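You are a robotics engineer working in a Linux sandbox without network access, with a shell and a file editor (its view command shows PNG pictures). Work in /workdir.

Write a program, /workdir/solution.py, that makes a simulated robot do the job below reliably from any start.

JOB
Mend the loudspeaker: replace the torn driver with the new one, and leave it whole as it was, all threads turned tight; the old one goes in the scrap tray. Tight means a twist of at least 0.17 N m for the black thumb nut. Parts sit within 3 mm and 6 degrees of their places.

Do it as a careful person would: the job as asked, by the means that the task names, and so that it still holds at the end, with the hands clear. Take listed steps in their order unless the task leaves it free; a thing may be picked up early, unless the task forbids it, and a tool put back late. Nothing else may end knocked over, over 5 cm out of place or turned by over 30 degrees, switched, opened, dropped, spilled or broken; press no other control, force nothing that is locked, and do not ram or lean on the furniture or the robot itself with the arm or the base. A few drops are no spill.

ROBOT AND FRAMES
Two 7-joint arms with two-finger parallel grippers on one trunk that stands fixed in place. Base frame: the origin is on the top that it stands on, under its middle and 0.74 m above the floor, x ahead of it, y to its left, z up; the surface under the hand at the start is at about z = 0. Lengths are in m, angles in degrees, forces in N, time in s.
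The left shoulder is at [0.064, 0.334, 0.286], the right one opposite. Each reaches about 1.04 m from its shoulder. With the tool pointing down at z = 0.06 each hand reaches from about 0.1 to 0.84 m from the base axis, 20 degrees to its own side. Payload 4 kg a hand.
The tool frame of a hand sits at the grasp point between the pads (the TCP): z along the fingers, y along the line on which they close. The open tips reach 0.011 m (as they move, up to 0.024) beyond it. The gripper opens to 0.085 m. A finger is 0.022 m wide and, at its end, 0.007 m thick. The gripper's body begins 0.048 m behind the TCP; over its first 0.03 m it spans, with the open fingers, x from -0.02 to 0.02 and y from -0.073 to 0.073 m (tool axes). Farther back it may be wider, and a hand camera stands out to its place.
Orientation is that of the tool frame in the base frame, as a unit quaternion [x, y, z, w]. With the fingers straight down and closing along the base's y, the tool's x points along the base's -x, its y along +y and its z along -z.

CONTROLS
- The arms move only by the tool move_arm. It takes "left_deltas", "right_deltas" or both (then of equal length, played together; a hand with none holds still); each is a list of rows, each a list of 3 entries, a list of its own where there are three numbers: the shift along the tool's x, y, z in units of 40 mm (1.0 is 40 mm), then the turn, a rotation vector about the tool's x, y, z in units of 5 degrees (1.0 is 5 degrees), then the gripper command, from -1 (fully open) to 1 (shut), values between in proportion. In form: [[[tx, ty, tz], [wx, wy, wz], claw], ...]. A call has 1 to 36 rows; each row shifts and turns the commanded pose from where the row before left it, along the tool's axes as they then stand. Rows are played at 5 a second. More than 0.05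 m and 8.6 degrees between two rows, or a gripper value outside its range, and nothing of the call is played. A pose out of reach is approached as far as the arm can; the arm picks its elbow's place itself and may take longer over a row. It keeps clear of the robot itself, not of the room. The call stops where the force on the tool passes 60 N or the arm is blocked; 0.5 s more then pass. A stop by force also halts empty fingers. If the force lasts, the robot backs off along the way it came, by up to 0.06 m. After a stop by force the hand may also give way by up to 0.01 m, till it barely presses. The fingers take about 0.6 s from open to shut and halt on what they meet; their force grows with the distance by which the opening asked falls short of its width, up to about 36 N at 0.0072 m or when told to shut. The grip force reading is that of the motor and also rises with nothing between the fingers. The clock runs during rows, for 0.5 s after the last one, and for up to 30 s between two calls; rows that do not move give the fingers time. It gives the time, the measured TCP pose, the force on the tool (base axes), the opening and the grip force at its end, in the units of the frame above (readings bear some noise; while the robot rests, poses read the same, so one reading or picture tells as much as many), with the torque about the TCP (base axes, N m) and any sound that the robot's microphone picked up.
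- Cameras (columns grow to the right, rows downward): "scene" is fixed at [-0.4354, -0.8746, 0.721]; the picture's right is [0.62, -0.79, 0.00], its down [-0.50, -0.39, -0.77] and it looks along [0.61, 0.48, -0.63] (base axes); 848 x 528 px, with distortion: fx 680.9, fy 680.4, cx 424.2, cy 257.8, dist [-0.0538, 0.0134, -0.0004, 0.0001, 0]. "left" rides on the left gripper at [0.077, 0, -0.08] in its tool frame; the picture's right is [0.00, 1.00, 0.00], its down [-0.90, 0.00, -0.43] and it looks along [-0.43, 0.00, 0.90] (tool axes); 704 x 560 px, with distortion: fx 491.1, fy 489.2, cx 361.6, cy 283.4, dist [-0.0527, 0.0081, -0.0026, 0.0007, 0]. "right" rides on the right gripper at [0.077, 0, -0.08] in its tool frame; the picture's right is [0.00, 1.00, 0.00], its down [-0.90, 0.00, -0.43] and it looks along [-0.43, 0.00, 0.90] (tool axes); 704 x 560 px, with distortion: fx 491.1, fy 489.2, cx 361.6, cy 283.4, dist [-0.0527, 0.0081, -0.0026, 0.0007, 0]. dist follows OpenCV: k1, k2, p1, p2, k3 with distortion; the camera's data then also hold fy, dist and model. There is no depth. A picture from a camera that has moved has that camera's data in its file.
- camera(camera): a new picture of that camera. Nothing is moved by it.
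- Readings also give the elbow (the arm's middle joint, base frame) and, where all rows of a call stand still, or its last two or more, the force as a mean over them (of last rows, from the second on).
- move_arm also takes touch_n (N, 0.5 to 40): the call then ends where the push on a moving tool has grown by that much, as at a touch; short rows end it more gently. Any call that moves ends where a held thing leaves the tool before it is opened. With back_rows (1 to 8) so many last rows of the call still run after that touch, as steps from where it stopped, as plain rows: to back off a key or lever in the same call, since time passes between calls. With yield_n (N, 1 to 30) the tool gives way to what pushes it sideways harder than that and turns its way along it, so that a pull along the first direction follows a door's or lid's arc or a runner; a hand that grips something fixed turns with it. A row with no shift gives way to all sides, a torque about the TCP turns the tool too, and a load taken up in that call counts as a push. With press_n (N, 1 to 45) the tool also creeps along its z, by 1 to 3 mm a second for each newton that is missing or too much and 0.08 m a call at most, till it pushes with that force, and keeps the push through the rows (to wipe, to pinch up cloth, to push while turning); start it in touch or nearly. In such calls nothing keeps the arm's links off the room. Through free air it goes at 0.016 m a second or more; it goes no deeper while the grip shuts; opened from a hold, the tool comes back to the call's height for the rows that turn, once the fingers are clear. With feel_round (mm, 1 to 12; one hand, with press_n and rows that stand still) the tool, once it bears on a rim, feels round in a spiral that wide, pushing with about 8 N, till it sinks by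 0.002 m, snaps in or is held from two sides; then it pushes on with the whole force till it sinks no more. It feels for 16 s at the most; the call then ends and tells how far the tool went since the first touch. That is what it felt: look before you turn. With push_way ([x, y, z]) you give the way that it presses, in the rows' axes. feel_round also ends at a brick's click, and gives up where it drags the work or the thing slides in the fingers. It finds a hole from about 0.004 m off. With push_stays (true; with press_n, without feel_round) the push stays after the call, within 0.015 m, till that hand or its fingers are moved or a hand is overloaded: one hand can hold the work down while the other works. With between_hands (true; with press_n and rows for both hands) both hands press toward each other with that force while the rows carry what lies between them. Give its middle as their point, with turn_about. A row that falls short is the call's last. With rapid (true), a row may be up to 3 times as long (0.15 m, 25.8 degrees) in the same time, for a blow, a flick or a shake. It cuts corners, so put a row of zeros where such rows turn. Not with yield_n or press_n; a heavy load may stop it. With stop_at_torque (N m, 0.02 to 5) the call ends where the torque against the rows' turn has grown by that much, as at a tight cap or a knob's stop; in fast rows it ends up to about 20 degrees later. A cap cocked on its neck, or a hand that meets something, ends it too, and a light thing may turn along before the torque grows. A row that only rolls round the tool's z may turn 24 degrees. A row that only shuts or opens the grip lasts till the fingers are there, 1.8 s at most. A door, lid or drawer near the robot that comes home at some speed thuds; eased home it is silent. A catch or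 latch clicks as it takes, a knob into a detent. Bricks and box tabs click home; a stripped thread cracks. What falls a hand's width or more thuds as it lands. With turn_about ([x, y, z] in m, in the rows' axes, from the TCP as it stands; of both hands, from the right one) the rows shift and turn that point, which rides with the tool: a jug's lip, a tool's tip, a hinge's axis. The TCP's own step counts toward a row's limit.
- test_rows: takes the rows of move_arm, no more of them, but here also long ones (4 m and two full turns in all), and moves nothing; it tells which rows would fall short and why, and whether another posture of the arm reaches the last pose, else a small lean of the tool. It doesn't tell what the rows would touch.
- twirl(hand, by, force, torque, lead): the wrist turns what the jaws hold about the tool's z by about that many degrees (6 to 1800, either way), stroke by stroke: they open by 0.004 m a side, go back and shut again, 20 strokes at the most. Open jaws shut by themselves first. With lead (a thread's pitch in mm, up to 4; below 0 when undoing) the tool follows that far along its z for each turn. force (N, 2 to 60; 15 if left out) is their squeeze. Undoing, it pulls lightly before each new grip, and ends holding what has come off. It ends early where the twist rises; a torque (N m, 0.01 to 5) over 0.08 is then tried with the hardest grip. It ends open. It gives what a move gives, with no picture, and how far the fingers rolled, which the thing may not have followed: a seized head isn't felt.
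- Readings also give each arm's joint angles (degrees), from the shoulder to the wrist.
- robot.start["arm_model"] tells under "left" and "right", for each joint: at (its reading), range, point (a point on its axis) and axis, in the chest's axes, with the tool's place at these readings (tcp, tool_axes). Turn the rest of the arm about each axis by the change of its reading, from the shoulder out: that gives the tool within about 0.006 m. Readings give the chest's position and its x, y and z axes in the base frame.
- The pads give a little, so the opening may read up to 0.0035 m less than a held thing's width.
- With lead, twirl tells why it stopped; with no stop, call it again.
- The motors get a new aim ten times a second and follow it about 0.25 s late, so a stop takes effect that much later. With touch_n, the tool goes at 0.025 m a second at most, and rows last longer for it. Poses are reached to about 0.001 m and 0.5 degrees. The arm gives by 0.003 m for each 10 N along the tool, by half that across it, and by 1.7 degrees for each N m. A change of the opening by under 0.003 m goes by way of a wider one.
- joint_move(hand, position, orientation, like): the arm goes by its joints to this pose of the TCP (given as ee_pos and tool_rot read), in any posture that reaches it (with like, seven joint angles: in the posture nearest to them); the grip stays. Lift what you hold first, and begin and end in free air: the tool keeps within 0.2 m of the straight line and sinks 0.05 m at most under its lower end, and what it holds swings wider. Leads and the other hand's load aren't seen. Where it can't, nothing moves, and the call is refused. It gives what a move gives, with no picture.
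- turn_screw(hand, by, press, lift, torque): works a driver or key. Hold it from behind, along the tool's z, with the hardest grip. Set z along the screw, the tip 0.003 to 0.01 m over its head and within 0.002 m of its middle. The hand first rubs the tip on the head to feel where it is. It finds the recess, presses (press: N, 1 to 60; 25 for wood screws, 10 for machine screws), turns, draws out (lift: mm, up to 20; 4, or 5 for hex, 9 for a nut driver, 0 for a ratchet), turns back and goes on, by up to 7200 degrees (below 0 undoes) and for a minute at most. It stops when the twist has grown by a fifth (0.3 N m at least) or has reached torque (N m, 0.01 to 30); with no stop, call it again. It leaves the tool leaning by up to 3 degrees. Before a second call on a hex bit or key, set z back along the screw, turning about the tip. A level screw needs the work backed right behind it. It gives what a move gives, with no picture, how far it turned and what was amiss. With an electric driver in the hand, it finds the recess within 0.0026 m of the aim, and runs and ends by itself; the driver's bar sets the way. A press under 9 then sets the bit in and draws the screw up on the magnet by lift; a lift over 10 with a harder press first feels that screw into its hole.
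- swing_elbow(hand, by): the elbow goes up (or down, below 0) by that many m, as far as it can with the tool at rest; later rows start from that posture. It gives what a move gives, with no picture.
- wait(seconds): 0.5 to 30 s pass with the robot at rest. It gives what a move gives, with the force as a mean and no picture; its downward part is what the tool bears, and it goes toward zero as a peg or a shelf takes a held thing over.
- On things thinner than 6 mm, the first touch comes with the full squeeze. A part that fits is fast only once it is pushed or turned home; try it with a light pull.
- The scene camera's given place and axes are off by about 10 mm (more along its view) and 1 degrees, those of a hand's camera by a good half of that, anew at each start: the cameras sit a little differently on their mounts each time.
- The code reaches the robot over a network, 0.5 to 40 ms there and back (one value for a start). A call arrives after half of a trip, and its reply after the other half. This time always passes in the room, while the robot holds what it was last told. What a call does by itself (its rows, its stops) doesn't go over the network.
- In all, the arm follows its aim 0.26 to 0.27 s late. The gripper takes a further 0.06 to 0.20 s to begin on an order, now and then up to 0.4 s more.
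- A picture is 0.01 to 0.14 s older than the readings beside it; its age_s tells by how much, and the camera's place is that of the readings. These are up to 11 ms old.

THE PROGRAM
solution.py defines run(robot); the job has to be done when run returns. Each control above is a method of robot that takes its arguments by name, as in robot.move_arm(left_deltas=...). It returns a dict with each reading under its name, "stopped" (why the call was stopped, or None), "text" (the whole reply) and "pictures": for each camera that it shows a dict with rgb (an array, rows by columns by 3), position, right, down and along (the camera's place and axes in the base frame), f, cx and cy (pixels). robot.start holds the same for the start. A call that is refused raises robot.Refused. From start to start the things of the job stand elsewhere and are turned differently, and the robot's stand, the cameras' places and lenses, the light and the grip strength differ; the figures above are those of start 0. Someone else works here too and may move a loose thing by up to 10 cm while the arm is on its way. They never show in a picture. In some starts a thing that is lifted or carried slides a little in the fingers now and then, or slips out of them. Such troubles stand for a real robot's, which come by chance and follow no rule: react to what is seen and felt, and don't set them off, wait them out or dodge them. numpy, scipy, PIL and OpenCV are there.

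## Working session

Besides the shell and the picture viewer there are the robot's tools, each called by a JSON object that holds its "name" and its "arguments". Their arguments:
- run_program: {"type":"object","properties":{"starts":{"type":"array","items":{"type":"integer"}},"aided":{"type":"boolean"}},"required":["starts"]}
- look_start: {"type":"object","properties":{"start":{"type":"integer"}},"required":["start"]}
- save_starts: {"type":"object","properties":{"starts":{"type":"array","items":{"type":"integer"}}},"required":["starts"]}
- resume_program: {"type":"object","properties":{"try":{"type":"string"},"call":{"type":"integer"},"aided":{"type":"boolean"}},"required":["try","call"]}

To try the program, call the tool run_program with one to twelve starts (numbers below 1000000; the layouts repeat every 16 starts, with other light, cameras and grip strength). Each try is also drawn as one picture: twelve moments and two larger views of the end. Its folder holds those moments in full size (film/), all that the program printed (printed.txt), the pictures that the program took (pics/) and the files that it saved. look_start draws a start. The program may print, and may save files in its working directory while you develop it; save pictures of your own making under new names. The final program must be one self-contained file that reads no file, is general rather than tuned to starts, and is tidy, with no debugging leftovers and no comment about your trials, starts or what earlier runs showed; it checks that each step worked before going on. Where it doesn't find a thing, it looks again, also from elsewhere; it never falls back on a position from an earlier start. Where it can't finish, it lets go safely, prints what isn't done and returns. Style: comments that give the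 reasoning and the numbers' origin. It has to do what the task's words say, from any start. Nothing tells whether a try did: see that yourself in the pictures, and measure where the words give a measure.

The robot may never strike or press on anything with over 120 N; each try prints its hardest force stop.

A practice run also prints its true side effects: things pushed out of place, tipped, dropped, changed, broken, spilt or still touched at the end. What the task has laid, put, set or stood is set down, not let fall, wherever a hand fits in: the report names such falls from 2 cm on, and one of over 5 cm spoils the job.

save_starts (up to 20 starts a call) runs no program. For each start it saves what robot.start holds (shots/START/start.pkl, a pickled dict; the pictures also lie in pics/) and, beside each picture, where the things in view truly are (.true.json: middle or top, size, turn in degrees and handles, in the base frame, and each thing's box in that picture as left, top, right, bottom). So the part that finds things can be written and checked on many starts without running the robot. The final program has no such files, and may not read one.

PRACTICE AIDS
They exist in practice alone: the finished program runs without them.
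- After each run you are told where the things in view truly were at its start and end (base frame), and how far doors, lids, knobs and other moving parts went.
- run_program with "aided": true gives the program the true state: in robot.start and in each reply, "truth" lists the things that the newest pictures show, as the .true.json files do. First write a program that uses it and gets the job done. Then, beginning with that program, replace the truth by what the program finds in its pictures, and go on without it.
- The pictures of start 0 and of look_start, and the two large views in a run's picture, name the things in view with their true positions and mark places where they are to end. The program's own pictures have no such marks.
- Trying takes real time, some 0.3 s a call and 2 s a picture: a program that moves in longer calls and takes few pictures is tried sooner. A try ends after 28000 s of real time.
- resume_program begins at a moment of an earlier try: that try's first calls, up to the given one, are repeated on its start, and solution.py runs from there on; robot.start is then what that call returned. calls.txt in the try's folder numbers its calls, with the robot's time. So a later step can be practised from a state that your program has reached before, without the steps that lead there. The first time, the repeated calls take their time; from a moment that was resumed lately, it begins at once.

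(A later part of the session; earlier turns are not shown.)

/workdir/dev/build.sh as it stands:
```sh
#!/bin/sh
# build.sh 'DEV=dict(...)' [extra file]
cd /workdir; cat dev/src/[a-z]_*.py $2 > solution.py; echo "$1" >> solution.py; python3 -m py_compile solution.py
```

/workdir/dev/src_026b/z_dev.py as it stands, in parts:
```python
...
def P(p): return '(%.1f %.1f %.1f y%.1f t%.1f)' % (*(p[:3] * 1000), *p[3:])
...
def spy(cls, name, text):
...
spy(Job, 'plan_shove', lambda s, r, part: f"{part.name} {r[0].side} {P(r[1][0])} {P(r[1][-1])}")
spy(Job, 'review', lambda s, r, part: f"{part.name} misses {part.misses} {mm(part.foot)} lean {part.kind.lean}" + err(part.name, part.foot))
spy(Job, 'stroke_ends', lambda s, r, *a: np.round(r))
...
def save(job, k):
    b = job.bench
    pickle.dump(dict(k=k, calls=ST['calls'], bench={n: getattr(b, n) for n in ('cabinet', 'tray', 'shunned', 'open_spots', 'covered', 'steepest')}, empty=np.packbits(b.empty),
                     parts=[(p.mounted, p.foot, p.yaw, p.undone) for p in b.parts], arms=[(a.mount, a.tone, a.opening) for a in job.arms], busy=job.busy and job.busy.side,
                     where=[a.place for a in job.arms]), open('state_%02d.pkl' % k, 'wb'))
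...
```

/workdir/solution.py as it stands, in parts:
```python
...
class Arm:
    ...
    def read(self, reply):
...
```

```bash
cd /workdir; cat dev/src/a_head.py dev/src/e_pilot.py
```

```text
"""Mend the loudspeaker: swap its torn driver for the new one.

From the bottom up it is made of cabinet, driver, spacer ring, grille and three thumb nuts.
The nuts, the grille and the ring are parked on the table, the torn driver goes into the scrap
tray, and all is put together again round the new driver.

Lengths are in m and angles in degrees, in the robot's base frame. A tool pose is the row
(x, y, z, yaw, tilt), see down(). The parts' sizes were measured in close-up pictures.
"""
import re
from contextlib import suppress
from dataclasses import dataclass, replace
from functools import cached_property, partial
from itertools import islice, product

import cv2
import numpy as np
from scipy import ndimage
from scipy.optimize import least_squares
from scipy.spatial import cKDTree
from scipy.spatial.transform import Rotation

UP = np.array([0.0, 0.0, 1.0])


class Trouble(Exception):
    """A step did not work; the text says what was seen or felt."""


class Dropped(Trouble):
    """The fingers no longer hold their part."""


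class Replan(Trouble):
    """Nothing is amiss, but the plan no longer fits and has to be made anew."""


class NoWay(Trouble):
    """No pose is left that would do."""


# ---------------------------------------------------------------- geometry

def wrap(angle, period=360):
    return (angle + period / 2) % period - period / 2


def length(vectors):
    return np.linalg.norm(vectors, axis=-1)


def heading(angle):
    return np.stack([np.cos(np.radians(angle)), np.sin(np.radians(angle))], -1)


def bearing(vectors):
    return np.degrees(np.arctan2(vectors[..., 1], vectors[..., 0]))


def spin(yaw):
    return Rotation.from_euler("z", yaw, degrees=True).as_matrix()


def down(yaw, tilt=0.0):
    """Axes of a tool that points down with its camera towards yaw, tilted about the line on
    which the fingers close. Tilted so, the pads still lie flat on an upright round part."""
    angles = np.stack(np.broadcast_arrays(yaw, 180.0, tilt), -1)
    return Rotation.from_euler("ZXY", angles, degrees=True).as_matrix()


def circle(radius, z, at=(0, 0), count=48):
    return np.c_[np.add(at, radius * heading(np.arange(count) * 360 / count)), np.full(count, z)]


def drum(radius, low, high, at=(0, 0)):
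    return np.r_[circle(radius, low, at), circle(radius, high, at)]


def block(xs, ys, zs):
    return np.stack(np.meshgrid(xs, ys, zs, indexing="ij"), -1).reshape(-1, 3)


def rounded_box(half, height, radius):
    steps = np.linspace(0, 90, 4)
    corner = np.array([[*np.cos(np.radians(v)) * heading(u), np.sin(np.radians(v))]
                       for u in steps for v in steps])
    corner = corner * radius + np.array([half, half, height / 2]) - radius
    return np.concatenate([corner * s for s in block(*[(-1, 1)] * 3)]) + UP * height / 2


# ---------------------------------------------------------------- the things of the job

@dataclass(eq=False)
class Outline:
    """An edge that a thing shows: the rim of the union of some convex pieces, or (window) of
    what is seen through all of them. The picture's layer is higher inside if sign is 1,
    lower if it is -1, and either if it is 0."""
    pieces: list
    layer: str
    sign: int
    window: bool = False
    faint: int = 0    # so many of the first pieces hide the others' edge, but show none


ROLL = 90    # about its own axis, with which a leaning grille has two lugs down and none level


@dataclass(eq=False)
class Kind:
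    """A sort of part in one way of resting, in a frame with z up at its foot, which is the
    point of the ground under its waist."""
    outlines: list      # what it shows from above
    body: Outline       # all of it, as it shows from any side
    width: float        # of its waist, which is where it is gripped
    waist: float        # height of the waist's middle
    grip: float         # how high above its foot the finger ends grip it
    floor: float        # how low a tilted finger's corner may come there
    seat: float         # height of its foot in the loudspeaker
    entry: float        # height of its foot where it first could catch on the way in
    lies: float         # its lean when it lies on its side
    stages: tuple       # other leans at which it may be let go, to fall on its side or its foot
    period: float = 5   # of its yaw; a round part is the same at any
    flange: float = 0   # how much wider than its waist it is at its foot
    lean: float = 0     # of its axis towards x, if it has fallen over
    upright: object = None

    def __post_init__(self):
        points = np.concatenate(self.body.pieces)
        self.radius, self.height = length(points[:, :2]).max(), points[:, 2].max()
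        self.upright = self.upright or self

    def leaning(self, lean):
        """The same part with some lean; within 10 degrees it stands on its foot or its head."""
        kind, lean = self.upright, 180 if lean > 170 else lean
        if lean < 10:
            return kind
        axes = Rotation.from_euler("YZ", (lean, ROLL), degrees=True).as_matrix()
        pieces = [(piece - UP * kind.waist) @ axes.T for piece in kind.body.pieces]
        waist = -np.concatenate(pieces)[:, 2].min()
        body = replace(kind.body, pieces=[piece + UP * waist for piece in pieces])
        # A flange that is on top is what the fingers get, and from the side they may get it.
        grip = waist + (kind.waist - 0.002) * (kind.flange > 0 and lean > 135)
        return replace(kind, outlines=[body], body=body, width=kind.width + kind.flange, waist=waist,
                       grip=grip, floor=0.002, period=360 if lean < 180 else kind.period, lean=lean)

    def nearer_upright(self):
        """What a swing of the hand may make of a fallen part; it swings by 120 degrees at most."""
        leans = [lean for lean in (self.lies, *self.stages) if lean < self.lean - 20]
        return [self.leaning(lean) for lean in (0, *leans) if self.lean - lean <= 120]

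    def placed(self, axes, foot):
        return [piece @ axes.T + foot for piece in self.body.pieces]


CABINET_HALF, CABINET_TOP, STUD_TOP = 0.0651, 0.085, 0.102
STUDS = 0.044 * heading(np.array([90, 210, 330]))    # the terminals face the cabinet's -y
BOX = Outline([rounded_box(CABINET_HALF, CABINET_TOP, 0.0042)], "wood", 1)
TERMINALS = block((-0.03, 0.03), (-0.065, -0.085), (0.005, 0.045))
TRAY_HALF, TRAY_RIM, TRAY_FLOOR = np.array([0.07, 0.055]), 0.025, 0.004
TRAY = Outline([np.concatenate([circle(0.010, z, (TRAY_HALF - inset) * s[:2], 16)
                                for z, inset in ((0, 0.015), (TRAY_RIM, 0.010))
                                for s in block((-1, 1), (-1, 1), 0)])], "red", 1)

# The nut's seat is where it rests on the start of its thread; six turns of 1 mm take it home.
# The finger ends grip it 3 mm above the grille's top, over which they sweep as it turns.
NUT_TURNS, PITCH = 6, 0.001
KNOB = Outline([np.r_[circle(0.0081, 0), drum(0.0085, 0.0004, 0.021)], drum(0.0123, 0.021, 0.030)], "light", -1)
NUT = Kind([KNOB], KNOB, width=0.0245, waist=0.0255, grip=0.017, floor=0.017, seat=0.095, entry=STUD_TOP,
           lies=80, stages=(115,))
# A driver hangs in the cabinet's hole by its rim, which begins 26 mm above its foot.
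RIM = np.r_[drum(0.0248, 0.026, 0.0362), circle(0.024, 0.037)]
MAGNET = drum(0.0168, 0, 0.017)    # it mirrors the table
DRIVER = Kind([Outline([RIM], "light", -1),
               Outline([circle(0.0221, 0.037), circle(0.0204, 0.0319)], "light", 1, True)],
              Outline([MAGNET, np.r_[circle(0.0175, 0.017), circle(0.0205, 0.026)], RIM], "light", -1, faint=1),
              width=0.050, waist=0.031, grip=0.029, floor=0.0282, seat=0.059, entry=CABINET_TOP,
              lies=73, stages=(115,))
# The ring's lowest 4 mm sit inside the driver's rim: fingers that went lower would take both.
HOOP = np.r_[drum(0.02485, 0.0045, 0.0124), circle(0.02425, 0.013)]
RING = Kind([Outline([HOOP], "ruddy", 1),
             Outline([circle(0.01805, 0.0127), circle(0.0172, 0.0003)], "ruddy", -1, True)],
            Outline([drum(0.0217, 0, 0.0045), HOOP], "ruddy", 1),
            width=0.050, waist=0.0085, grip=0.0057, floor=0.002, seat=0.092, entry=0.096,
            lies=90, stages=(35, 78))
# The grille is a cup with three lugs and, on its top, 61 holes in rings of 1, 6, 12, 18, 24.
LUGS = Outline([drum(0.010, 0, 0.004, s) for s in STUDS]
               + [drum(0.0363, 0, 0.004), drum(0.0288, 0, 0.024)], "light", 0)
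GRILLE = Kind([LUGS], LUGS, width=0.0578, waist=0.016, grip=0.007, floor=0.0062, seat=CABINET_TOP, entry=STUD_TOP,
              lies=180, stages=(60,), period=120, flange=0.0148)
DOT_STEP = 0.00504
DOTS = np.concatenate([circle(DOT_STEP * k, GRILLE.height, count=max(1, 6 * k))
                       for k in range(5)]) @ spin(90).T


@dataclass(eq=False)
class Part:
    name: str
    kind: Kind
    socket: np.ndarray          # where its foot belongs, in the cabinet's frame
    mounted: bool = True
    foot: np.ndarray = None     # where it was last seen or set down; None in the hand
    yaw: float = 0.0
    last: np.ndarray = None     # where to begin looking for it if it is lost
    handled: bool = False       # only then may it have fallen
    examined: bool = False      # whether foot is what three close views have just agreed on
    shifts: int = 0             # how often it has been moved as it lies, and not stood up
    missed: bool = False        # whether the last attempt to pick it up has failed
    misses: int = 0             # how often that has been so
    undone: float = 0.0         # how far a nut has been turned from tight
    grips: int = 0              # how often it has been gripped anew for that

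    def lose(self, last):
        self.mounted = self.examined = self.missed = False
        self.foot, self.last = None, last


# ---------------------------------------------------------------- getting about

def persist(action):
    """Plan and try an action until the robot agrees that its poses are in reach."""
    for _ in range(25):
        try:
            return action()
        except Replan:
            pass
    raise NoWay("no arm gets there")


class Pilot:
    """Takes the hands from place to place, clear of the things and of each other."""

    def __init__(self, robot):
        self.robot = robot
        self.arms = [Arm(robot, side) for side in COLUMNS]
        self.busy = None    # the arm that moved last
        self.bench = Bench([arm.place[:2] for arm in self.arms]
                           + [np.array(robot.start["pictures"]["scene"]["position"][:2])])

    def other(self, arm):
        return self.arms[arm is self.arms[0]]

    def cost(self, arm, poses, opening, **options):
        """What speaks against each pose: the arm's strain, the hand or the elbow being near
        things, and the arm being near the pole or the other arm's shoulder."""
        cost = arm.strain(poses)
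        able = np.isfinite(cost)
        links = arm.links(poses[able])
        apart = length(links[:, 2, :2] - self.other(arm).column)
        cost[able] += (self.bench.hazard(poses[able], opening, **options)
                       + self.bench.walled(links) + (np.maximum(0.25 - apart, 0) / 0.1) ** 2
                       + (np.maximum(0.17 - from_pole(arm.bones(poses[able])).min(1), 0) / 0.06) ** 2)
        steep = np.flatnonzero(able & (np.abs(poses[:, 4]) > STEEP))
        cost[steep[self.bench.daring(arm.links(poses[steep]))]] = np.inf
        return cost

    def crowding(self, arm, poses, others):
        """The cost of an arm's nearness, at each pose, to the other arm at any of its poses."""
        own, theirs = arm.bones(np.array(poses)), self.other(arm).bones(np.array(others))
        gaps = np.min([cKDTree(theirs[:, k]).query(own)[0] - radius for k, radius in enumerate(BALLS)], 0) - BALLS
        return np.where(gaps.min(1) > 0.012, ((np.maximum(0.15 - gaps, 0) / 0.05) ** 2).mean(1), np.inf)

    def route(self, arm, start, goal, others=()):
        """The way up, round the arm's column and down again, no higher than it has to be, and
        clear of the other arm if that has to stay in some poses."""
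        def polar(pose):
            outward = arm.outward(pose)
            return np.r_[length(pose[:2] - arm.column), outward, pose[2], pose[3] - outward, pose[4]]

        apart = length(goal[:3] - start[:3])
        share = np.linspace(0, 1, int(max(apart / 0.025, length(goal[3:] - start[3:]) / 6)) + 2)[:, None]
        # The hand turns in the middle of the way, since there may be little room at its ends.
        # But it does not roll while it is steep.
        tilted = rolled = np.clip(1.5 * share - 0.25, 0, 1)
        if max(start[4], goal[4]) > STEEP:
            rolled = np.clip(2.5 * share - 1.5 * (start[4] > STEEP), 0, 1)
        radius, angle, z, roll, tilt = (polar(start) + np.c_[share, share, share, rolled, tilted]
                                        * (polar(goal) - polar(start))).T
        swell = np.minimum(1.3 * np.sin(np.pi * share[:, 0]), 1)
        venture = 1.5 * self.bench.beyond([start, goal]).max()
        best, least = None, np.inf
        # At 0.2 the hand passes over cabinet and nuts. A load is carried as low as it can be.
        for height in (0, *[max(start[2], goal[2])] * bool(arm.hold), 0.2, 0.26, HIGH)[int(apart > 0.03):]:
            for bulge in (0, 0.06, -0.06, 0.12, -0.12, 0.2, -0.2):
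                detour, out = 4 * height + 5 * abs(bulge), radius + bulge * swell
                if detour >= least or out.min() < min(radius.min(), 0.15):
                    continue
                way = arm.within_reach(np.c_[arm.column + out[:, None] * heading(angle),
                                             np.maximum(z, height), roll + angle, tilt])
                hazard = self.bench.hazard(way, arm.width, load=arm.load(), venture=venture)
                if others:
                    hazard += self.crowding(arm, way, others)
                if np.isinf(hazard[0]):    # it has to get away from where it is
                    hazard[:np.isfinite(hazard).argmax()] = 5
                cost = hazard + 0.3 * np.minimum(arm.strain(way), 20) + self.bench.walled(arm.links(way))
                if detour + (cost.max() + cost.mean()) / 2 < least:
                    best, least = [*way, way[-1], goal], detour + (cost.max() + cost.mean()) / 2
        if best is None:
            arm.refuse([goal], "no way is clear")
        return [best[0], *best]    # the doubled poses keep the arm from cutting the corners

    def sidestep(self, arm):
        """Take a hand that can't go straight up a little farther from the other arm."""
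        shifts, other = np.c_[circle(0.015, 0, count=12), np.zeros((12, 2))], self.other(arm)
        cost = sum(self.cost(arm, arm.pose + k * shifts, arm.width, load=arm.load()) for k in (1, 2))
        cost += self.crowding(arm, arm.pose + 2 * shifts, [other.pose])
        for index in np.argsort(cost)[:4]:
            if np.isfinite(cost[index]) and arm.first_short([arm.pose + 2 * shifts[index]]) is None:
                return arm.move(arm.pose + 2 * shifts[index], step=0.01)

    def drive(self, arm, way, onward=()):
        """Go along a way, if it and the poses that are to follow are in reach."""
        legs = [leg for leg in (way, list(onward)) if leg]
        rows = [(leg[k], leg[-1]) for leg in legs
                for k in np.unique(np.linspace(0, len(leg) - 1, 36 // len(legs)).astype(int))]
        short = arm.first_short([pose for pose, _ in rows])
        if short == 0:
            self.sidestep(arm)
        if short is not None:
            arm.refuse(rows[short], "the robot would fall short")
        arm.trust = 1.0    # a small error in the aim's axes adds up over a long way
        beyond = self.bench.beyond(way)
        sure = np.r_[beyond > beyond[0] + 0.005, True].argmax()    # the rest is gone by touch
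        # The arm picks its elbow's place itself. Where a wall may be near, it is watched closely.
        stage = 10 if self.bench.room(arm.links(np.array(way))[:, 1]).min() < 0.25 else sure
        try:
            for first in range(0, sure, stage):
                arm.move(*way[:sure][first:first + stage])
                arm.raise_elbow(0.04 if self.bench.room(arm.elbow) < 0.15 else 0.1)
            # Loads and scatter make up 4 N at the most.
            if length(arm.force) > 10 or (way[sure:] and arm.play(arm.steps(way[sure:], 0.002), touch_n=4)):
                raise Trouble(f"the {arm.side} hand touches something")
        except Dropped:
            raise
        except Trouble:
            arm.blocked.append(way[-1])
            arm.resync()
            arm.raise_elbow(0.04)
            gone = length(np.array(way)[:, :3] - arm.place).argmin()
            arm.move(*way[gone::-1][:6], step=0.005)
            raise

    def make_room(self, arm, poses):
        """Take the other arm aside if these poses come near it; False if it finds no place."""
        idle = self.other(arm)
        angle, radius, z = block(np.arange(-120, 121, 10), (0.24, 0.31, 0.38, 0.46, 0.55), (HIGH, 0.42)).T
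        stands = np.r_[[idle.pose], idle.standing(radius, angle, z)]
        crowding = self.crowding(idle, stands, poses)
        if crowding[0] < 0.2:
            return True
        cost = self.cost(idle, stands, idle.width, venture=0 if idle.blocked else 0.12)
        cost = 0.5 * cost + 2 * crowding + 0.3 * idle.effort(stands)
        cost[0] = min(cost[0], 2 * crowding[0] + 3) - 0.5
        for index in np.argsort(cost)[:25]:
            if cost[index] < cost[0]:
                with suppress(Replan):
                    self.drive(idle, self.route(idle, idle.pose, stands[index], [arm.pose]))
                    return True
        return np.isfinite(cost[0])

    def folded(self, arm):
        """A pose close by in which the upper arm stands upright."""
        poses = arm.standing(FOREARM, arm.outward(arm.pose) + np.arange(-60, 61, 15), SHOULDER_Z + UPPER_ARM - HAND)
        return poses[(self.cost(arm, poses, arm.width, venture=0.12) + arm.effort(poses)).argmin()]

    def travel(self, arm, goal, onward=()):
        """Go to goal, with the other arm out of the way of that and of the poses to follow."""
        # Working close to its column, an arm may end up with two joints half a turn round,
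        # near their ends. From there much is out of its reach.
        if abs(arm.joints[2]) > 100 and length(goal[:3] - arm.pose[:3]) > 0.08:
            with suppress(Replan, self.robot.Refused):
                self.go(arm, self.folded(arm))
                arm.untwist()
        self.go(arm, goal, onward)

    def go(self, arm, goal, onward=()):
        def drive_to(pose, then=()):
            self.drive(arm, self.route(arm, arm.pose, pose, [self.other(arm).pose]), then)

        def has_room():
            return self.make_room(arm, [*self.route(arm, arm.pose, goal)[3:], *onward])
        if not has_room():
            with suppress(Replan):    # this arm may itself be what bars the other's way
                drive_to(self.folded(arm))
            if not has_room():
                arm.refuse([goal], "the other arm is in the way")
        drive_to(goal, onward)
        self.busy = arm

    def rise(self, arm, z):
        """Go straight up to height z, or as far as the arm gets."""
        if arm.pose[2] < z:
            way = arm.steps(arm.within_reach(raised(arm.pose, z - arm.pose[2])[None]), 0.01)
            arm.move((way[:arm.first_short(way)] or way[:1])[-1], step=0.02)
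```

```bash
cd /workdir; cat dev/src/c_arm.py
```

```text
# ---------------------------------------------------------------- the arms

# Link lengths are those of robot.start["arm_model"]. The elbow folds till the wrist is 0.243
# from the shoulder and stretches till it is 0.735; a few mm of that are left unused.
SHOULDER_Z, UPPER_ARM, FOREARM, HAND = 0.2858, 0.4208, 0.3143, 0.3095
NEAREST, FARTHEST = 0.250, 0.730
COLUMNS = {"left": np.array([0.06, 0.33]), "right": np.array([0.06, -0.33])}
CAMERA = np.array([0.077, 0, -0.0795])
CAMERA_AXES = np.array([[0, -0.903, -0.43], [1, 0, 0], [0, -0.43, 0.903]])
# Radii of balls that hold an arm: four each along upper arm, forearm and hand, and the camera.
BALLS = np.array([46, 46, 46, 70, 46, 46, 46, 50, 50, 60, 75, 60, 40]) / 1000
FULL_OPENING, FINGER_HALF = 0.085, 0.011
SPARE = 0.012    # how much wider than a part the fingers open for it
ROW_TURN = 8.0   # a row may turn the tool by 8.6 degrees
STEEP = 40       # tilts beyond this are only for standing up a fallen part


def finger_end(opening):
    """How far the finger ends stand beyond the TCP; they swing on links of 57 mm."""
    return np.sqrt(0.0571 ** 2 - (opening / 2 - 0.0049) ** 2) - 0.0334


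def hand_pieces(opening):
    """The hand as convex pieces in the tool frame; the two fingers come first."""
    end, inner, knuckle = finger_end(opening), opening / 2, 0.0635 + 0.13 * opening
    across = np.linspace(-FINGER_HALF, FINGER_HALF, 5)
    finger = np.concatenate([block(across, (inner, inner + thick), end - up) for up, thick in
                             ((0, 0.007), (0.007, 0.0075), (0.015, 0.0115), (0.026, 0.014), (0.038, 0.014))])
    # A link's outer face gets points 1 cm apart, so that no corner of a thing passes between.
    links = np.concatenate([block(np.linspace(-half, half, 5), out, z) for half, out, z in
                            np.linspace((0.014, inner + 0.027, end - 0.04), (0.02, knuckle, -0.05), 5)]
                           + [block((-0.014, 0.014), inner - 0.004, end - 0.04),
                              block((-0.02, 0.02), 0.01, -0.05), block((-0.02, 0.02), (0.01, knuckle), -0.085)])
    body = np.r_[block((0.065, 0.1), (-0.02, 0, 0.02), (-0.08, -0.115)),   # the camera
                 block(-0.058, (-0.025, 0.025), (-0.085, -0.122)),         # the cable box
                 block(0.085, (-0.047, 0, 0.047), (-0.145, -0.17)),        # the wrist's own camera
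                 np.concatenate([circle(0.046, -up, count=8) for up in (0.1, 0.17, 0.24, HAND)])]
    return [finger, finger * (1, -1, 1), links, links * (1, -1, 1), body]


def placed(points, poses):
    """Points of the tool frame in the base frame, for each of some poses."""
    return np.einsum("pij,nj->pni", down(poses[:, 3], poses[:, 4]), points) + poses[:, None, :3]


def raised(pose, by):
    return pose + np.array([0, 0, by, 0, 0])


def poses_with(point, at, yaw, tilt):
    """The poses that bring a point of the tool frame to at."""
    yaw, tilt = np.broadcast_arrays(np.atleast_1d(yaw), tilt)
    return np.c_[at - (down(yaw, tilt) @ np.asarray(point)[..., None])[..., 0], yaw, tilt]


@dataclass
class Hold:
    """How a part sits in the fingers: its foot in the tool frame, the tool's tilt at which it
    rests as its kind does, and its yaw less the tool's."""
    part: Part
    kind: Kind
    foot: np.ndarray
    tilt: float
    turn: float
    sunk: float = 0.0    # how much deeper than planned it sits
    sure: bool = True    # False if it was not recognised in the last picture

    @classmethod
    def planned(cls, part, tilt, turn=0.0):
        """A tilted finger's corner dips, so it grips higher; but at least the part's top 5 mm.
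        A fallen part is gripped 5 mm within the finger ends, and nearer to that corner instead."""
        kind, (level, slope) = part.kind, heading(tilt)
        bite = min(0.005, kind.grip - 0.003) if kind.lean else 0
        lack = max(kind.floor + bite * level + FINGER_HALF * abs(slope) - kind.grip, 0)
        aside, higher = (-lack / slope, 0) if kind.lean and lack else (0, min(lack, kind.height - 0.005 - kind.grip))
        end = np.array([aside, 0, finger_end(kind.width) - bite])
        return cls(part, kind, end - down(0, tilt).T @ UP * (kind.grip + higher), tilt, turn)

    def swung(self, kind):
        """The same grip on a fallen part, swung about the line on which the fingers close."""
        tilt = self.tilt + (self.kind.lean - kind.lean) * np.sign(heading(self.turn)[0])
        waist = self.foot + self.axes() @ UP * self.kind.waist
        return Hold(self.part, kind, waist - down(0, tilt).T @ UP * kind.waist, tilt, self.turn + ROLL * (not kind.lean))

    def lowest(self):
        """The height of the fingers' lowest corner above the part's foot."""
        return ((hand_pieces(self.kind.width)[0] - self.foot) @ self.axes())[:, 2].min()

    def axes(self):
        return down(0, self.tilt).T @ spin(self.turn)

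    def poses(self, foot, yaw):
        return poses_with(self.foot, foot, yaw, self.tilt)

    def hover(self, poses, foot):
        """The poses from which a part is looked at: with the fingers well above it, and over the
        cabinet high enough for it to pass the nuts, whose tops are at 0.125 at the most."""
        return raised(poses, max(0.035, self.kind.height - self.lowest() + 0.012, (0.13 - foot[2]) * (foot[2] > 0.04)))


def fit_hold(picture, hold, tool, place):
    """Correct a hold by a picture of the fingers; False if the part isn't seen in them."""
    kind = hold.kind
    middle = UP * kind.grip    # if it turns in the fingers, it does so about this point

    def pose(values):
        axes = tool @ down(0, values[3]).T @ spin(values[4])
        return axes, place + tool @ values[:3] - axes @ middle

    guess = np.r_[hold.foot + hold.axes() @ middle, hold.tilt, hold.turn]
    # A nut's outline tells its tilt from its distance too poorly for both to be left open.
    loose = np.array([0.003, 0.0005, 0.003, 0.7 if kind is NUT else 2, 3 if kind is GRILLE else 1e-6])
    best, share = None, 0
    if kind is GRILLE:
        match = match_dots(picture, *pose(guess), 0.015)
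        if match is not None:
            best, share = fit_dots(picture, pose, guess, loose, *match[2:]), 1
    else:
        for z, x, _ in block((0, 0.004, -0.004, 0.008), (0, 0.004, -0.004), 0):    # it may have slid
            values, fits = fit([picture], kind.outlines, pose, guess + (x, 0, z, 0, 0), loose, 10)
            if fits > share + 0.05:
                best, share = values, fits
            if share > 0.8:
                break
    if share < FITS:
        return False
    hold.tilt, hold.turn = best[3:]
    hold.foot = best[:3] - hold.axes() @ middle
    hold.sunk = max(Hold.planned(hold.part, hold.tilt).lowest() - hold.lowest(), 0)
    return True


class Arm:
    """One arm. The robot takes steps from the pose that it was last told, which it does not
    report; aim is the estimate of it, kept true by the readings after each free move."""

    def __init__(self, robot, side):
        self.robot, self.side, self.column = robot, side, COLUMNS[side]
        self.hand = 1 if side == "right" else -1    # the arms' joints turn in mirror image
        self.mount = np.zeros(6)                    # the camera's true seat, once measured
        self.tone = None                            # the table's warmth in that camera
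        self.bias = np.zeros(3)                     # what the hand's place is more than it reads
        self.hold = None
        self.refused = []                           # poses that are out of reach for now
        self.blocked = []                           # poses that it met something on the way to
        self.read(robot.start)
        self.opening = min(self.width, FULL_OPENING)
        self.resync()

    def read(self, reply):
        self.place = np.array(reply[self.side + "_ee_pos"]) + self.bias
        self.axes = Rotation.from_quat(reply[self.side + "_tool_rot"]).as_matrix()
        self.width = reply[self.side + "_gripper_width"]
        self.joints = np.array(reply[self.side + "_joint angles"])
        self.elbow = np.array(reply[self.side + "_elbow"])
        self.force = np.array(reply[self.side + "_ft_force"])
        self.torque = reply[self.side + "_wrist_torque"][2]

    def read_camera(self, data):
        """The hand's place reads up to 1.5 mm off, alike for all poses near each other, but the
        place that comes with its camera's picture does not."""
        seen = np.c_[data["right"], data["down"], data["along"]] @ CAMERA_AXES.T
        self.axes = Rotation.from_matrix(seen).as_matrix()
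        change = data["position"] - self.axes @ CAMERA - self.place
        self.bias, self.place, self.aim = self.bias + change, self.place + change, (self.aim[0] + change, self.aim[1])

    def measured(self):
        """The pose as read; of its yaws, 360 apart, the one that fits the last joint."""
        rough = bearing(self.place[:2] - self.column) + self.hand * self.joints[6]
        yaw = rough + wrap(bearing(self.axes[:, 1]) + 90 - rough)
        return np.r_[self.place, yaw, np.degrees(np.arctan2(self.axes[:2, 2] @ heading(yaw), -self.axes[2, 2]))]

    def resync(self):
        self.pose, self.aim, self.trust = self.measured(), (self.place, self.axes), 1.0

    def outward(self, poses):
        return bearing(poses[..., :2] - self.column)

    def unwound(self, poses):
        """The same poses with the yaws that the last joint reaches from its middle."""
        poses = np.array(poses, float)
        poses[..., 3] = self.outward(poses) + wrap(poses[..., 3] - self.outward(poses))
        return poses

    def links(self, poses):
        """Shoulder, elbow (on top), wrist and TCP for each pose."""
        shoulder = np.r_[self.column, SHOULDER_Z]
        reach = poses[:, :3] - HAND * down(poses[:, 3], poses[:, 4])[:, :, 2] - shoulder
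        span, out = length(reach), length(reach[:, :2])
        lift = np.arctan2(reach[:, 2], out) + np.arccos(np.clip(
            (span ** 2 + UPPER_ARM ** 2 - FOREARM ** 2) / (2 * span * UPPER_ARM), -1, 1))
        elbow = UPPER_ARM * np.c_[reach[:, :2] * (np.cos(lift) / out)[:, None], np.sin(lift)]
        return np.stack([0 * reach, elbow, reach, poses[:, :3] - shoulder], 1) + shoulder

    def bones(self, poses):
        """For each pose, the middles of BALLS."""
        links, share = self.links(poses), np.linspace(0.25, 1, 4)[:, None]
        along = links[:, :-1, None] * (1 - share) + links[:, 1:, None] * share
        return np.concatenate([along.reshape(len(poses), 12, 3), placed(CAMERA[None] - UP * 0.03, poses)], 1)

    def strain(self, poses):
        """0 for poses that are easy for the arm, about 1 near its limits and inf beyond."""
        shoulder, elbow, wrist, tcp = np.moveaxis(self.links(poses), 1, 0)
        span = length(wrist - shoulder)
        bend = np.degrees(np.arccos(np.clip(((wrist - elbow) * (tcp - wrist)).sum(1) / FOREARM / HAND, -1, 1)))
        roll = np.abs(wrap(poses[:, 3] - self.outward(poses)))
        sideways = np.abs(((tcp - wrist)[:, :2] * heading(self.outward(wrist) + 90)).sum(1)) / HAND
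        cost = (np.maximum(0.30 - span, 0) / 0.05 + np.maximum(span - 0.705, 0) / 0.025
                + np.maximum(25 - bend, 0) / 15 + (roll / 190) ** 4 + (poses[:, 4] / 30) ** 2)
        # The wrist bends by 117 degrees at most and rolls by 175, some of which a tilt uses up.
        # The arm swings its elbow far out for a hand that leans sideways by over 37 degrees,
        # or by over 12 if it is steep, since on the way there the wrist is straight for a moment.
        able = ((span > NEAREST) & (span < FARTHEST) & (bend > 10) & (bend < 112)
                & (sideways < np.where(poses[:, 4] > STEEP, 0.2, 0.61))
                & (roll < 161 - np.abs(poses[:, 4])) & (np.abs(self.outward(poses)) < 150))
        # A part may sit a degree crooked in the fingers, which moves the wrist by 5 mm.
        cost += 3 * np.clip(1 - np.minimum(span - NEAREST, FARTHEST - span) / 0.008, 0, 1)
        for shunned, price in ((self.refused, 5), (self.blocked, np.inf)):
            for pose in shunned:
                apart = length(np.c_[(poses - pose)[:, :3] / 0.06, wrap((poses - pose)[:, 3:]) / (40, 12)])
                cost += np.where(apart < 0.1, price, 0) + 3 * np.exp(-apart ** 2)
        return np.where(able, cost, np.inf)

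    def refuse(self, poses, reason):
        self.refused += poses
        raise Replan(reason)

    def effort(self, poses):
        return 2 * length(poses[:, :3] - self.pose[:3]) + np.abs(poses[:, 3] - self.pose[3]) / 400

    def within_reach(self, poses):
        """The poses, raised or lowered as far as the elbow's range asks."""
        wrist = self.links(poses)[:, 2]
        out, high = length(wrist[:, :2] - self.column), wrist[:, 2] - SHOULDER_Z
        lowest = np.where(out < NEAREST + 0.01, np.sqrt(np.maximum((NEAREST + 0.01) ** 2 - out ** 2, 0)), -1)
        highest = np.sqrt(np.maximum((FARTHEST - 0.001) ** 2 - out ** 2, 0))
        return poses + np.outer(np.clip(high, lowest, highest) - high, np.eye(5)[2])

    def rows(self, poses, most=np.inf):
        """What a row would have to turn by more than most is left to the rows after it."""
        rows, (place, axes) = [], self.aim
        claw = float(np.clip(1 - 2 * self.opening / FULL_OPENING, -1, 1))
        for pose in poses:
            turn = Rotation.from_matrix(axes.T @ down(pose[3], pose[4])).as_rotvec(degrees=True)
            turn /= max(length(turn) / most, 1)
            rows.append([np.round(axes.T @ (pose[:3] - place) / 0.04, 6).tolist(),
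                         np.round(turn / 5, 6).tolist(), claw])
            place, axes = pose[:3], axes @ Rotation.from_rotvec(turn, degrees=True).as_matrix()
        return rows

    def first_short(self, poses):
        """The number of the first pose that the robot says it would not reach, or None."""
        reply = self.robot.test_rows(**{self.side + "_deltas": self.rows(poses)})
        short = re.search(r"fall short\D*(\d+)", reply["text"])
        return int(short.group(1)) - 1 if short else None

    def play(self, poses, **options):
        """One row for each pose. True if the touch or torque that options ask for ended it."""
        for first in range(0, len(poses), 36):
            chunk = poses[first:first + 36]
            reply = self.robot.move_arm(**{self.side + "_deltas": self.rows(chunk, 8.55)}, **options)
            self.read(reply)
            if reply["stopped"]:
                self.resync()
                if "left the tool" in reply["stopped"]:
                    raise Dropped("it left the fingers")
                if "asked" not in reply["stopped"] and "feel_round" not in options:
                    self.blocked.append(self.pose)
                    raise Trouble(reply["stopped"])
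                return True
            self.told(chunk[-1])
        return False

    def told(self, pose):
        self.pose, self.aim = np.array(pose), (np.array(pose[:3]), down(*pose[3:]))

    def astray(self):
        """Whether the hand is farther from its aim than loads and the last mm explain."""
        return (length(self.place - self.aim[0]) > 0.007
                or Rotation.from_matrix(self.aim[1].T @ self.axes).magnitude() > np.radians(3))

    def steps(self, corners, step, turn=ROW_TURN):
        """Poses through some corners; the first one only takes up the error of the aim."""
        poses, last = [self.pose], self.pose
        for corner in corners:
            change = corner - last
            count = int(max(length(change[:3]) / step, length(change[3:]) / turn) - 1e-6) + 1
            poses += [last + change * (k + 1) / count for k in range(count)]
            last = corner
        return poses

    def move(self, *corners, step=0.04):
        """Go through free air, and rest long enough for a sharp, true picture."""
        self.play(self.steps(corners, step) + [corners[-1]] * 2)
        if self.astray():
            self.play([corners[-1]] * 4)
        if self.astray() and length(self.force) < 8:    # nothing holds it, so the aim may be wrong
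            self.resync()
            self.play(self.steps(corners[-1:], 0.01) + [corners[-1]] * 2)
        if self.astray():
            self.resync()
            raise Trouble(f"the {self.side} arm fell short")
        # Each move ends a fresh half mm off, so a reading counts fully only after a stop.
        place, axes = self.aim
        error = Rotation.from_matrix(axes.T @ self.axes).as_rotvec()
        self.aim = (place + self.trust * (self.place - place),
                    axes @ Rotation.from_rotvec(self.trust * error).as_matrix())
        self.trust = max(0.3, self.trust / (1 + self.trust))

    def creep(self, z, step=0.0012, force=3.0):
        """Go straight up or down to height z; True if the tool met something on the way.
        A stop comes 0.26 s late, so rows of 1.2 mm add some 5 N to the force."""
        goal = raised(self.pose, z - self.pose[2])
        met = self.play(self.steps([goal], step), touch_n=force)
        if met:    # the aim stays on the rows' line
            self.told(raised(goal, self.place[2] - z))
        return met

    def feel_round(self):
        """Press lightly down and circle, till what bears on a rim sinks into its hole."""
        self.play([self.pose] * 2, press_n=5, feel_round=4, push_way=(-UP @ self.aim[1]).tolist())
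        self.resync()

    def twist(self):
        """The torque about the upright. A reading scatters by 0.025 N m, so one that may be
        more than scatter is checked by five more."""
        readings = [self.torque]
        while len(readings) < 6 and abs(readings[0]) > 0.08:
            self.read(self.robot.wait(seconds=0.5))
            readings.append(self.torque)
        return abs(np.mean(readings))

    def grip(self, opening):
        if abs(opening - self.opening) > 1e-4:
            self.opening = opening
            self.aim, aim = (self.pose[:3], down(*self.pose[3:])), self.aim
            self.play([self.pose])    # a row of zeros lasts till the fingers are there
            self.aim = aim

    def load(self):
        """Points, in the tool frame, of what the hand carries."""
        hold = self.hold
        return [drum(hold.kind.radius, 0, hold.kind.height)[::4] @ hold.axes().T + hold.foot] if hold else []

    def grips(self, kind):
        return self.opening == 0 and kind.upright.width - 0.004 < self.width < kind.width + 0.003

    def raise_elbow(self, drift):
        """An elbow that has drifted sideways sweeps over things; on top it is out of the way."""
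        if length(self.elbow - self.links(self.pose[None])[0, 1]) > drift:
            self.read(self.robot.swing_elbow(hand=self.side, by=0.4))
            self.resync()

    def standing(self, radius, angle, z):
        """Poses with the hand upright and the wrist unrolled, by their place round the column."""
        radius, angle, z = np.broadcast_arrays(radius, angle, z)
        return np.c_[self.column + radius[:, None] * heading(angle), z, angle, 0 * z]

    def untwist(self):
        """Turn the first and the third joint against each other, which moves only the upright
        upper arm, till the third is at its middle."""
        self.read(self.robot.joint_move(
            hand=self.side, position=(self.place - self.bias).tolist(),
            orientation=Rotation.from_matrix(self.axes).as_quat().tolist(),
            like=[self.hand * float(self.outward(self.pose)), 0, 0, 90, 0, 90, 0]))
        self.resync()

    def covers(self):
        """The arm's links as convex pieces, to be left out of other cameras' pictures."""
        joints = [np.r_[self.column, 0.06], np.r_[self.column, SHOULDER_Z], self.elbow,
                  self.place - HAND * self.axes[:, 2], self.place - 0.08 * self.axes[:, 2]]
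        ball = np.concatenate([circle(np.cos(a), np.sin(a), count=10) for a in np.radians([-60, -20, 20, 60])])
        return [np.r_[a + radius * ball, b + radius * ball]
                for a, b, radius in zip(joints, joints[1:], (0.06, 0.075, 0.07, 0.09))]
```

```bash
cd /workdir; python3 - <<'E'
p='dev/src/z_dev.py'; s=open(p).read()
s=s.replace("spy(Job, 'review',", "spy(Job, 'plan_slide', lambda s, r, goal: f\"{r[0].side} {P(r[2])} {P(r[3])}\")\nspy(Job, 'slide', lambda s, r, goal: f\"done\")\nspy(Job, 'measure_cabinet', lambda s, r: f\"{r} home {s.bench.home}\")\nspy(Pilot, 'sidestep', lambda s, r, arm: f\"{arm.side} {P(arm.pose)}\")\nspy(Job, 'review',",1)
s=s.replace("for n in ('cabinet', 'tray',", "for n in ('cabinet', 'home', 'tray',")
open(p,'w').write(s)
E
sh dev/build.sh 'DEV=dict(limit=5000)'; tail -2 solution.py
```

```text
    save(job, 99); log('END calls', ST['calls'], 'pics', ST['pics'], 'cpu %.0f' % (time.process_time() - ST['cpu']))
DEV=dict(limit=5000)
```

{"name": "run_program", "arguments": {"starts": [272,273,275,277,278,299], "aided": true}}

```text
start 272: the simulator could not run this start; take another

start 273: the simulator could not run this start; take another

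start 275: the simulator could not run this start; take another

start 277: the simulator could not run this start; take another

start 278: the simulator could not run this start; take another

start 299: the simulator could not run this start; take another
```

```bash
cd /workdir; ls -lt runs | head -12; free -m; df -h /workdir /tmp | cat; uptime; du -sh runs
```

```text
total 824
drwxr-xr-x 4 agent agent  4096 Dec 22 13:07 027_start272
drwxr-xr-x 4 agent agent  4096 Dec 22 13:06 027_start275
drwxr-xr-x 4 agent agent  4096 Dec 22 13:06 027_start273
drwxr-xr-x 4 agent agent  4096 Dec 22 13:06 027_start299
drwxr-xr-x 4 agent agent  4096 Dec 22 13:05 027_start277
drwxr-xr-x 4 agent agent  4096 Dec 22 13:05 027_start278
drwxr-xr-x 2 agent agent  4096 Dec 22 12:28 026_start267
drwxr-xr-x 2 agent agent 20480 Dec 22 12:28 026_start261
drwxr-xr-x 2 agent agent  4096 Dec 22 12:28 026_start263
drwxr-xr-x 2 agent agent  4096 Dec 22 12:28 026_start265
drwxr-xr-x 2 agent agent  4096 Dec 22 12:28 026_start264
               total        used        free      shared  buff/cache   available
Mem:            3984         389        3248          13         602        3595
Swap:              0           0           0
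Filesystem      Size  Used Avail Use% Mounted on
/dev/vda        252G   11G   71G  13% /
/dev/vda        252G   11G   71G  13% /
 13:09:35 up 49 min,  0 users,  load average: 0.26, 0.12, 0.12
8.6G	runs
```

```bash
cd /workdir; for s in 272 273 275 277 278 299; do echo == $s; ls runs/027_start$s | head -8; ls runs/027_start$s | wc -l; du -sh runs/027_start$s; tail -3 runs/027_start$s/log.txt 2>/dev/null| cut -c1-200; cat runs/027_start$s/printed.txt 2>/dev/null; done; ls -la runs/026_start267 | head
```

```text
== 272
cam_0008.6.pkl
cam_0021.2.pkl
cam_0026.1.pkl
cam_0030.7.pkl
cam_0037.8.pkl
cam_0043.6.pkl
cam_0049.5.pkl
cam_0057.2.pkl
94
86M	runs/027_start272
1344.0   creep True to 129.9 at (5.4 -510.9 136.1 y-58.7 t-4.9) f [0.5 0.3 0.4]
1344.0   stroke_ends [-115.  -35.]
1359.0   see_cabinet True [0.39] [  28.4 -546.5] 272.43 | err [-1.3 -0.7  0. ] yaw 0.4 tilt 0
== 273
cam_0021.9.pkl
cam_0028.4.pkl
cam_0036.0.pkl
cam_0042.7.pkl
cam_0048.7.pkl
cam_0054.3.pkl
cam_0061.6.pkl
cam_0067.6.pkl
95
85M	runs/027_start273
1419.7   creep True to 130.7 at (160.5 -140.5 136.6 y-70.1 t0.3) f [ 0.  -0.9  0.1]
1419.7   stroke_ends [-174.   18.]
1471.5   see_cabinet True [0.46] [ 176.8 -181.1] 261.57 | err [ 0.2 -0.1  0. ] yaw 0.6 tilt 0
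== 275
cam_0021.6.pkl
cam_0028.1.pkl
cam_0033.9.pkl
cam_0039.5.pkl
cam_0044.9.pkl
cam_0050.8.pkl
cam_0057.6.pkl
cam_0069.4.pkl
97
86M	runs/027_start275
1397.8   creep True to 128.5 at (201.7 -213.2 134.4 y-51.4 t-0.0) f [ 0.3 -0.4  0.5]
1397.8   stroke_ends [-115.   77.]
1449.3   see_cabinet True [0.99] [ 215.  -254.8] 257.93 | err [ 0.4 -0.4  0. ] yaw -0.1 tilt 0
276 Trying to pull the loudspeaker clear: the loudspeaker does not slide
== 277
cam_0023.5.pkl
cam_0027.1.pkl
cam_0030.7.pkl
cam_0037.9.pkl
cam_0044.9.pkl
cam_0050.4.pkl
cam_0057.4.pkl
cam_0063.1.pkl
96
88M	runs/027_start277
1587.7   twist 0.118
1594.0   twist 0.210
1600.1   twist 0.170
== 278
cam_0019.2.pkl
cam_0024.8.pkl
cam_0031.2.pkl
cam_0034.5.pkl
cam_0043.1.pkl
cam_0048.8.pkl
cam_0054.4.pkl
cam_0060.5.pkl
98
92M	runs/027_start278
1400.6   stroke_ends [-87.  81.]
1434.9   see_cabinet True [0.98] [ 217.3 -274.2] 309.02 | err [0.1 0.6 0. ] yaw 0.0 tilt 0
1536.3   see_cabinet True [1.00] [ 217.1 -273.9] 309.12 | err [-0.1  0.8  0. ] yaw 0.1 tilt 0
261 Trying to pull the loudspeaker clear: the loudspeaker does not slide
== 299
cam_0032.4.pkl
cam_0045.9.pkl
cam_0053.4.pkl
cam_0061.1.pkl
cam_0066.0.pkl
cam_0072.4.pkl
cam_0076.7.pkl
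cam_0082.3.pkl
99
92M	runs/027_start299
1531.5   feel_round (133.2 -156.4 135.0 y-9.1 t0.8) stopped in row 2 (left hand): it sank and bears again, or is held from two sides; the commanded pose is now the measured one
1531.5   stroke_ends [-193.   -1.]
1587.1   see_cabinet True [0.97] [  89.  -151.4] 142.55 | err [ 0.  -0.1  0. ] yaw -0.5 tilt 0
total 66792
drwxr-xr-x   2 agent agent    4096 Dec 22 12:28 .
drwxr-xr-x 146 agent agent    4096 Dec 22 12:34 ..
-rw-r--r--   1 agent agent   20761 Jan  1  1970 calls.txt
-rw-r--r--   1 agent agent  622664 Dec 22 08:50 cam_0034.4.pkl
-rw-r--r--   1 agent agent  533911 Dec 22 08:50 cam_0048.8.pkl
-rw-r--r--   1 agent agent  525293 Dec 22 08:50 cam_0055.7.pkl
-rw-r--r--   1 agent agent  534634 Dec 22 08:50 cam_0061.9.pkl
-rw-r--r--   1 agent agent  599501 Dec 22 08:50 cam_0067.6.pkl
-rw-r--r--   1 agent agent  519559 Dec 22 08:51 cam_0075.2.pkl
```

```bash
cd /workdir; for s in 272 273 275 277 278 299; do echo == $s; ls -lt --time-style=full-iso runs/027_start$s | awk '{print $7,$9,$5}' | grep -v "^ *$" | (head -3; echo ..; tail -3) | cut -c1-8,19-; ls runs/027_start$s | grep -v -e cam_ -e state_; grep STEP runs/027_start$s/log.txt | tail -1; done; ls runs/027_start272/pics | wc -l; ps aux --sort=-%mem | head -8 | cut -c1-200
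```

```text
== 272
13:07:18 log.txt 20795
13:07:18 cam_1359.0.pkl 564593
13:07:18 pics 4096
..
log.txt
pics
printed.txt
solution.py
1317.7 STEP 12 screw on nut 2 calls 652 cpu 18
== 273
13:06:44 log.txt 20977
13:06:44 cam_1471.5.pkl 512442
13:06:44 pics 4096
..
log.txt
pics
printed.txt
solution.py
1390.1 STEP 12 screw on nut 2 calls 659 cpu 23
== 275
13:06:53 log.txt 21339
13:06:53 cam_1449.3.pkl 467202
13:06:53 pics 4096
..
log.txt
pics
printed.txt
solution.py
1371.9 STEP 12 screw on nut 2 calls 646 cpu 22
== 277
13:07:25 log.txt 21184
13:05:52 cam_1573.8.pkl 531735
13:05:52 pics 4096
..
log.txt
pics
printed.txt
solution.py
1350.7 STEP 12 screw on nut 2 calls 629 cpu 22
== 278
13:05:36 log.txt 21993
13:05:36 cam_1536.3.pkl 515315
13:05:36 pics 4096
..
log.txt
pics
printed.txt
solution.py
1369.3 STEP 12 screw on nut 2 calls 652 cpu 23
== 299
13:06:41 log.txt 21653
13:06:41 cam_1587.1.pkl 475919
13:06:41 pics 4096
..
log.txt
pics
printed.txt
solution.py
1491.4 STEP 12 screw on nut 2 calls 725 cpu 23
162
USER       PID %CPU %MEM    VSZ   RSS TTY      STAT START   TIME COMMAND
root         1  1.8  0.3  65192 13112 ?        S<Ll 12:20   0:55 /process_api --firecracker-init --addr 0.0.0.0:2024 --max-ws-buffer-size 32768 --block-local-connections --log-vsock-port 5002 --contro
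agent     2923  0.0  0.1   5788  4828 ?        Ss   12:28   0:00 bash /dev/fd/3
agent     3821  0.0  0.1   7112  4220 ?        R    13:09   0:00 ps aux --sort=-%mem
agent     3823  0.0  0.0   7696  3404 ?        S    13:09   0:00 cut -c1-200
agent     3822  0.0  0.0   7696  3268 ?        S    13:09   0:00 head -8
agent     3756  0.0  0.0   5788  3024 ?        S    13:09   0:00 bash /dev/fd/3
```

```bash
cd /workdir; for s in 273 275 278 299; do echo == $s; awk '/STEP 1 /{f=1} /STEP 2 /{f=0} f' runs/027_start$s/log.txt | grep -v -e drive -e swing | cut -c1-190; done
```

```text
== 273
 145.8 STEP 1 pull the loudspeaker clear calls 82 cpu 8
 159.3   untwist [-62.   1. -22.  89.   1.  90.  -0.]
 167.5   see_cabinet True [0.95] [ 161.9 -200.6] 261.93 | err [-0.7  0.4  0. ] yaw -0.1 tilt 0
 167.5   measure_cabinet [  0.162  -0.201 261.93 ] home [  0.161  -0.201 261.877]
 167.5   plan_slide left (160.1 -195.9 110.4 y-68.1 t0.0) (175.1 -176.9 110.4 y-68.1 t0.0)
 235.3   calibrate left [-0.6 -1.9  8.6] [-0.086  0.206 -0.208] n 492 rms 0.32
 235.3    replan: the arm has been elsewhere meanwhile
 235.3   plan_slide left (160.1 -195.9 110.4 y-68.1 t0.0) (175.1 -176.9 110.4 y-68.1 t0.0)
 251.5   see_cabinet True [0.94] [ 162.6 -200.3] 261.94 | err [-0.1  0.6  0. ] yaw -0.1 tilt 0
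 251.5   see_part the grille True [0.38] [ 162.6 -200.5   85. ] | err [-0.2  0.2  0. ] yaw -0.0 tilt 0
 259.1   creep False to 110.4 at (160.7 -196.0 109.8 y-68.2 t0.1) f [ 0.3 -0.2 -0.8]
 271.4   slide done
== 275
 159.0 STEP 1 pull the loudspeaker clear calls 97 cpu 6
 167.7   see_cabinet True [0.98] [ 213.1 -258.2] 259.02 | err [-0.5 -0.9  0. ] yaw 0.0 tilt 0
 167.7   measure_cabinet [  0.213  -0.258 259.018] home [  0.214  -0.258 258.945]
 167.7   plan_slide left (218.0 -259.2 110.4 y-11.0 t0.0) (232.3 -254.8 110.4 y-11.0 t0.0)
 248.2   calibrate left [-2.9  9.1 -0.9] [-0.052  0.242  0.303] n 492 rms 0.34
 248.2    replan: the arm has been elsewhere meanwhile
 248.2   plan_slide left (218.0 -259.2 110.4 y-11.0 t0.0) (232.3 -254.8 110.4 y-11.0 t0.0)
 264.3   see_cabinet True [0.95] [ 213.6 -257.6] 258.96 | err [ 0.1 -0.3  0. ] yaw -0.0 tilt 0
 264.3   see_part the grille True [0.37] [ 213.6 -257.5   85. ] | err [ 0.7 -0.3 -0. ] yaw 0.0 tilt 0
 271.9   creep False to 110.4 at (218.2 -257.5 110.3 y-10.7 t0.1) f [0.  0.2 0. ]
 275.6 PRINT Trying to pull the loudspeaker clear: the loudspeaker does not slide
 280.5 STEP 1 pull the loudspeaker clear calls 159 cpu 10
== 278
 151.1 STEP 1 pull the loudspeaker clear calls 92 cpu 6
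 159.3   see_cabinet True [0.96] [ 213.9 -277.4] 308.44 | err [-0.4  0.4  0. ] yaw 0.4 tilt 0
 159.3   measure_cabinet [  0.214  -0.277 308.439] home [  0.213  -0.277 308.439]
 159.3   plan_slide left (209.2 -275.6 110.4 y-21.6 t0.0) (220.1 -269.0 110.4 y-21.6 t0.0)
 233.8   calibrate left [-2.9  2.9  2.1] [ 0.539  0.262 -0.351] n 492 rms 0.42
 233.8    replan: the arm has been elsewhere meanwhile
 233.8   plan_slide left (209.2 -275.6 110.4 y-21.6 t0.0) (220.1 -269.0 110.4 y-21.6 t0.0)
 249.7   see_cabinet True [0.89] [ 214.  -277.6] 308.24 | err [-0.2  0.3  0. ] yaw 0.2 tilt 0
 249.7   see_part the grille True [0.33] [ 214.5 -277.7   85. ] | err [0.8 1.  0. ] yaw 0.3 tilt 0
 257.3   creep False to 110.4 at (209.8 -276.2 109.9 y-21.6 t0.0) f [-0.1 -0.1 -0.2]
 261.0 PRINT Trying to pull the loudspeaker clear: the loudspeaker does not slide
 264.2 STEP 1 pull the loudspeaker clear calls 151 cpu 10
== 299
 150.5 STEP 1 pull the loudspeaker clear calls 86 cpu 6
 154.6   see_cabinet True [0.94] [  91.3 -172.3] 144.29 | err [-0.7  0.1  0. ] yaw 0.3 tilt 0
 154.6   measure_cabinet [  0.091  -0.172 144.295] home [  0.091  -0.173 144.33 ]
 154.6   plan_slide left (96.3 -172.8 110.4 y-5.7 t0.0) (97.4 -149.9 110.4 y-5.7 t0.0)
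 220.1   calibrate left [-0.3 -8.9  5.6] [ 0.685 -0.017 -0.391] n 492 rms 0.34
 220.1    replan: the arm has been elsewhere meanwhile
 220.1   plan_slide left (96.3 -172.8 110.4 y-5.7 t0.0) (97.4 -149.9 110.4 y-5.7 t0.0)
 239.9   see_cabinet True [0.43] [  92.  -172.7] 144.10 | err [-0.  -0.3  0. ] yaw 0.1 tilt 0
 239.9   see_part the grille True [0.32] [  92.2 -172.5   85. ] | err [-0.2  0.  -0. ] yaw 0.1 tilt 0
 247.5   creep False to 110.4 at (97.2 -172.8 109.0 y-5.8 t-0.1) f [ 0.7  0.8 -0.3]
 258.9   slide done
```

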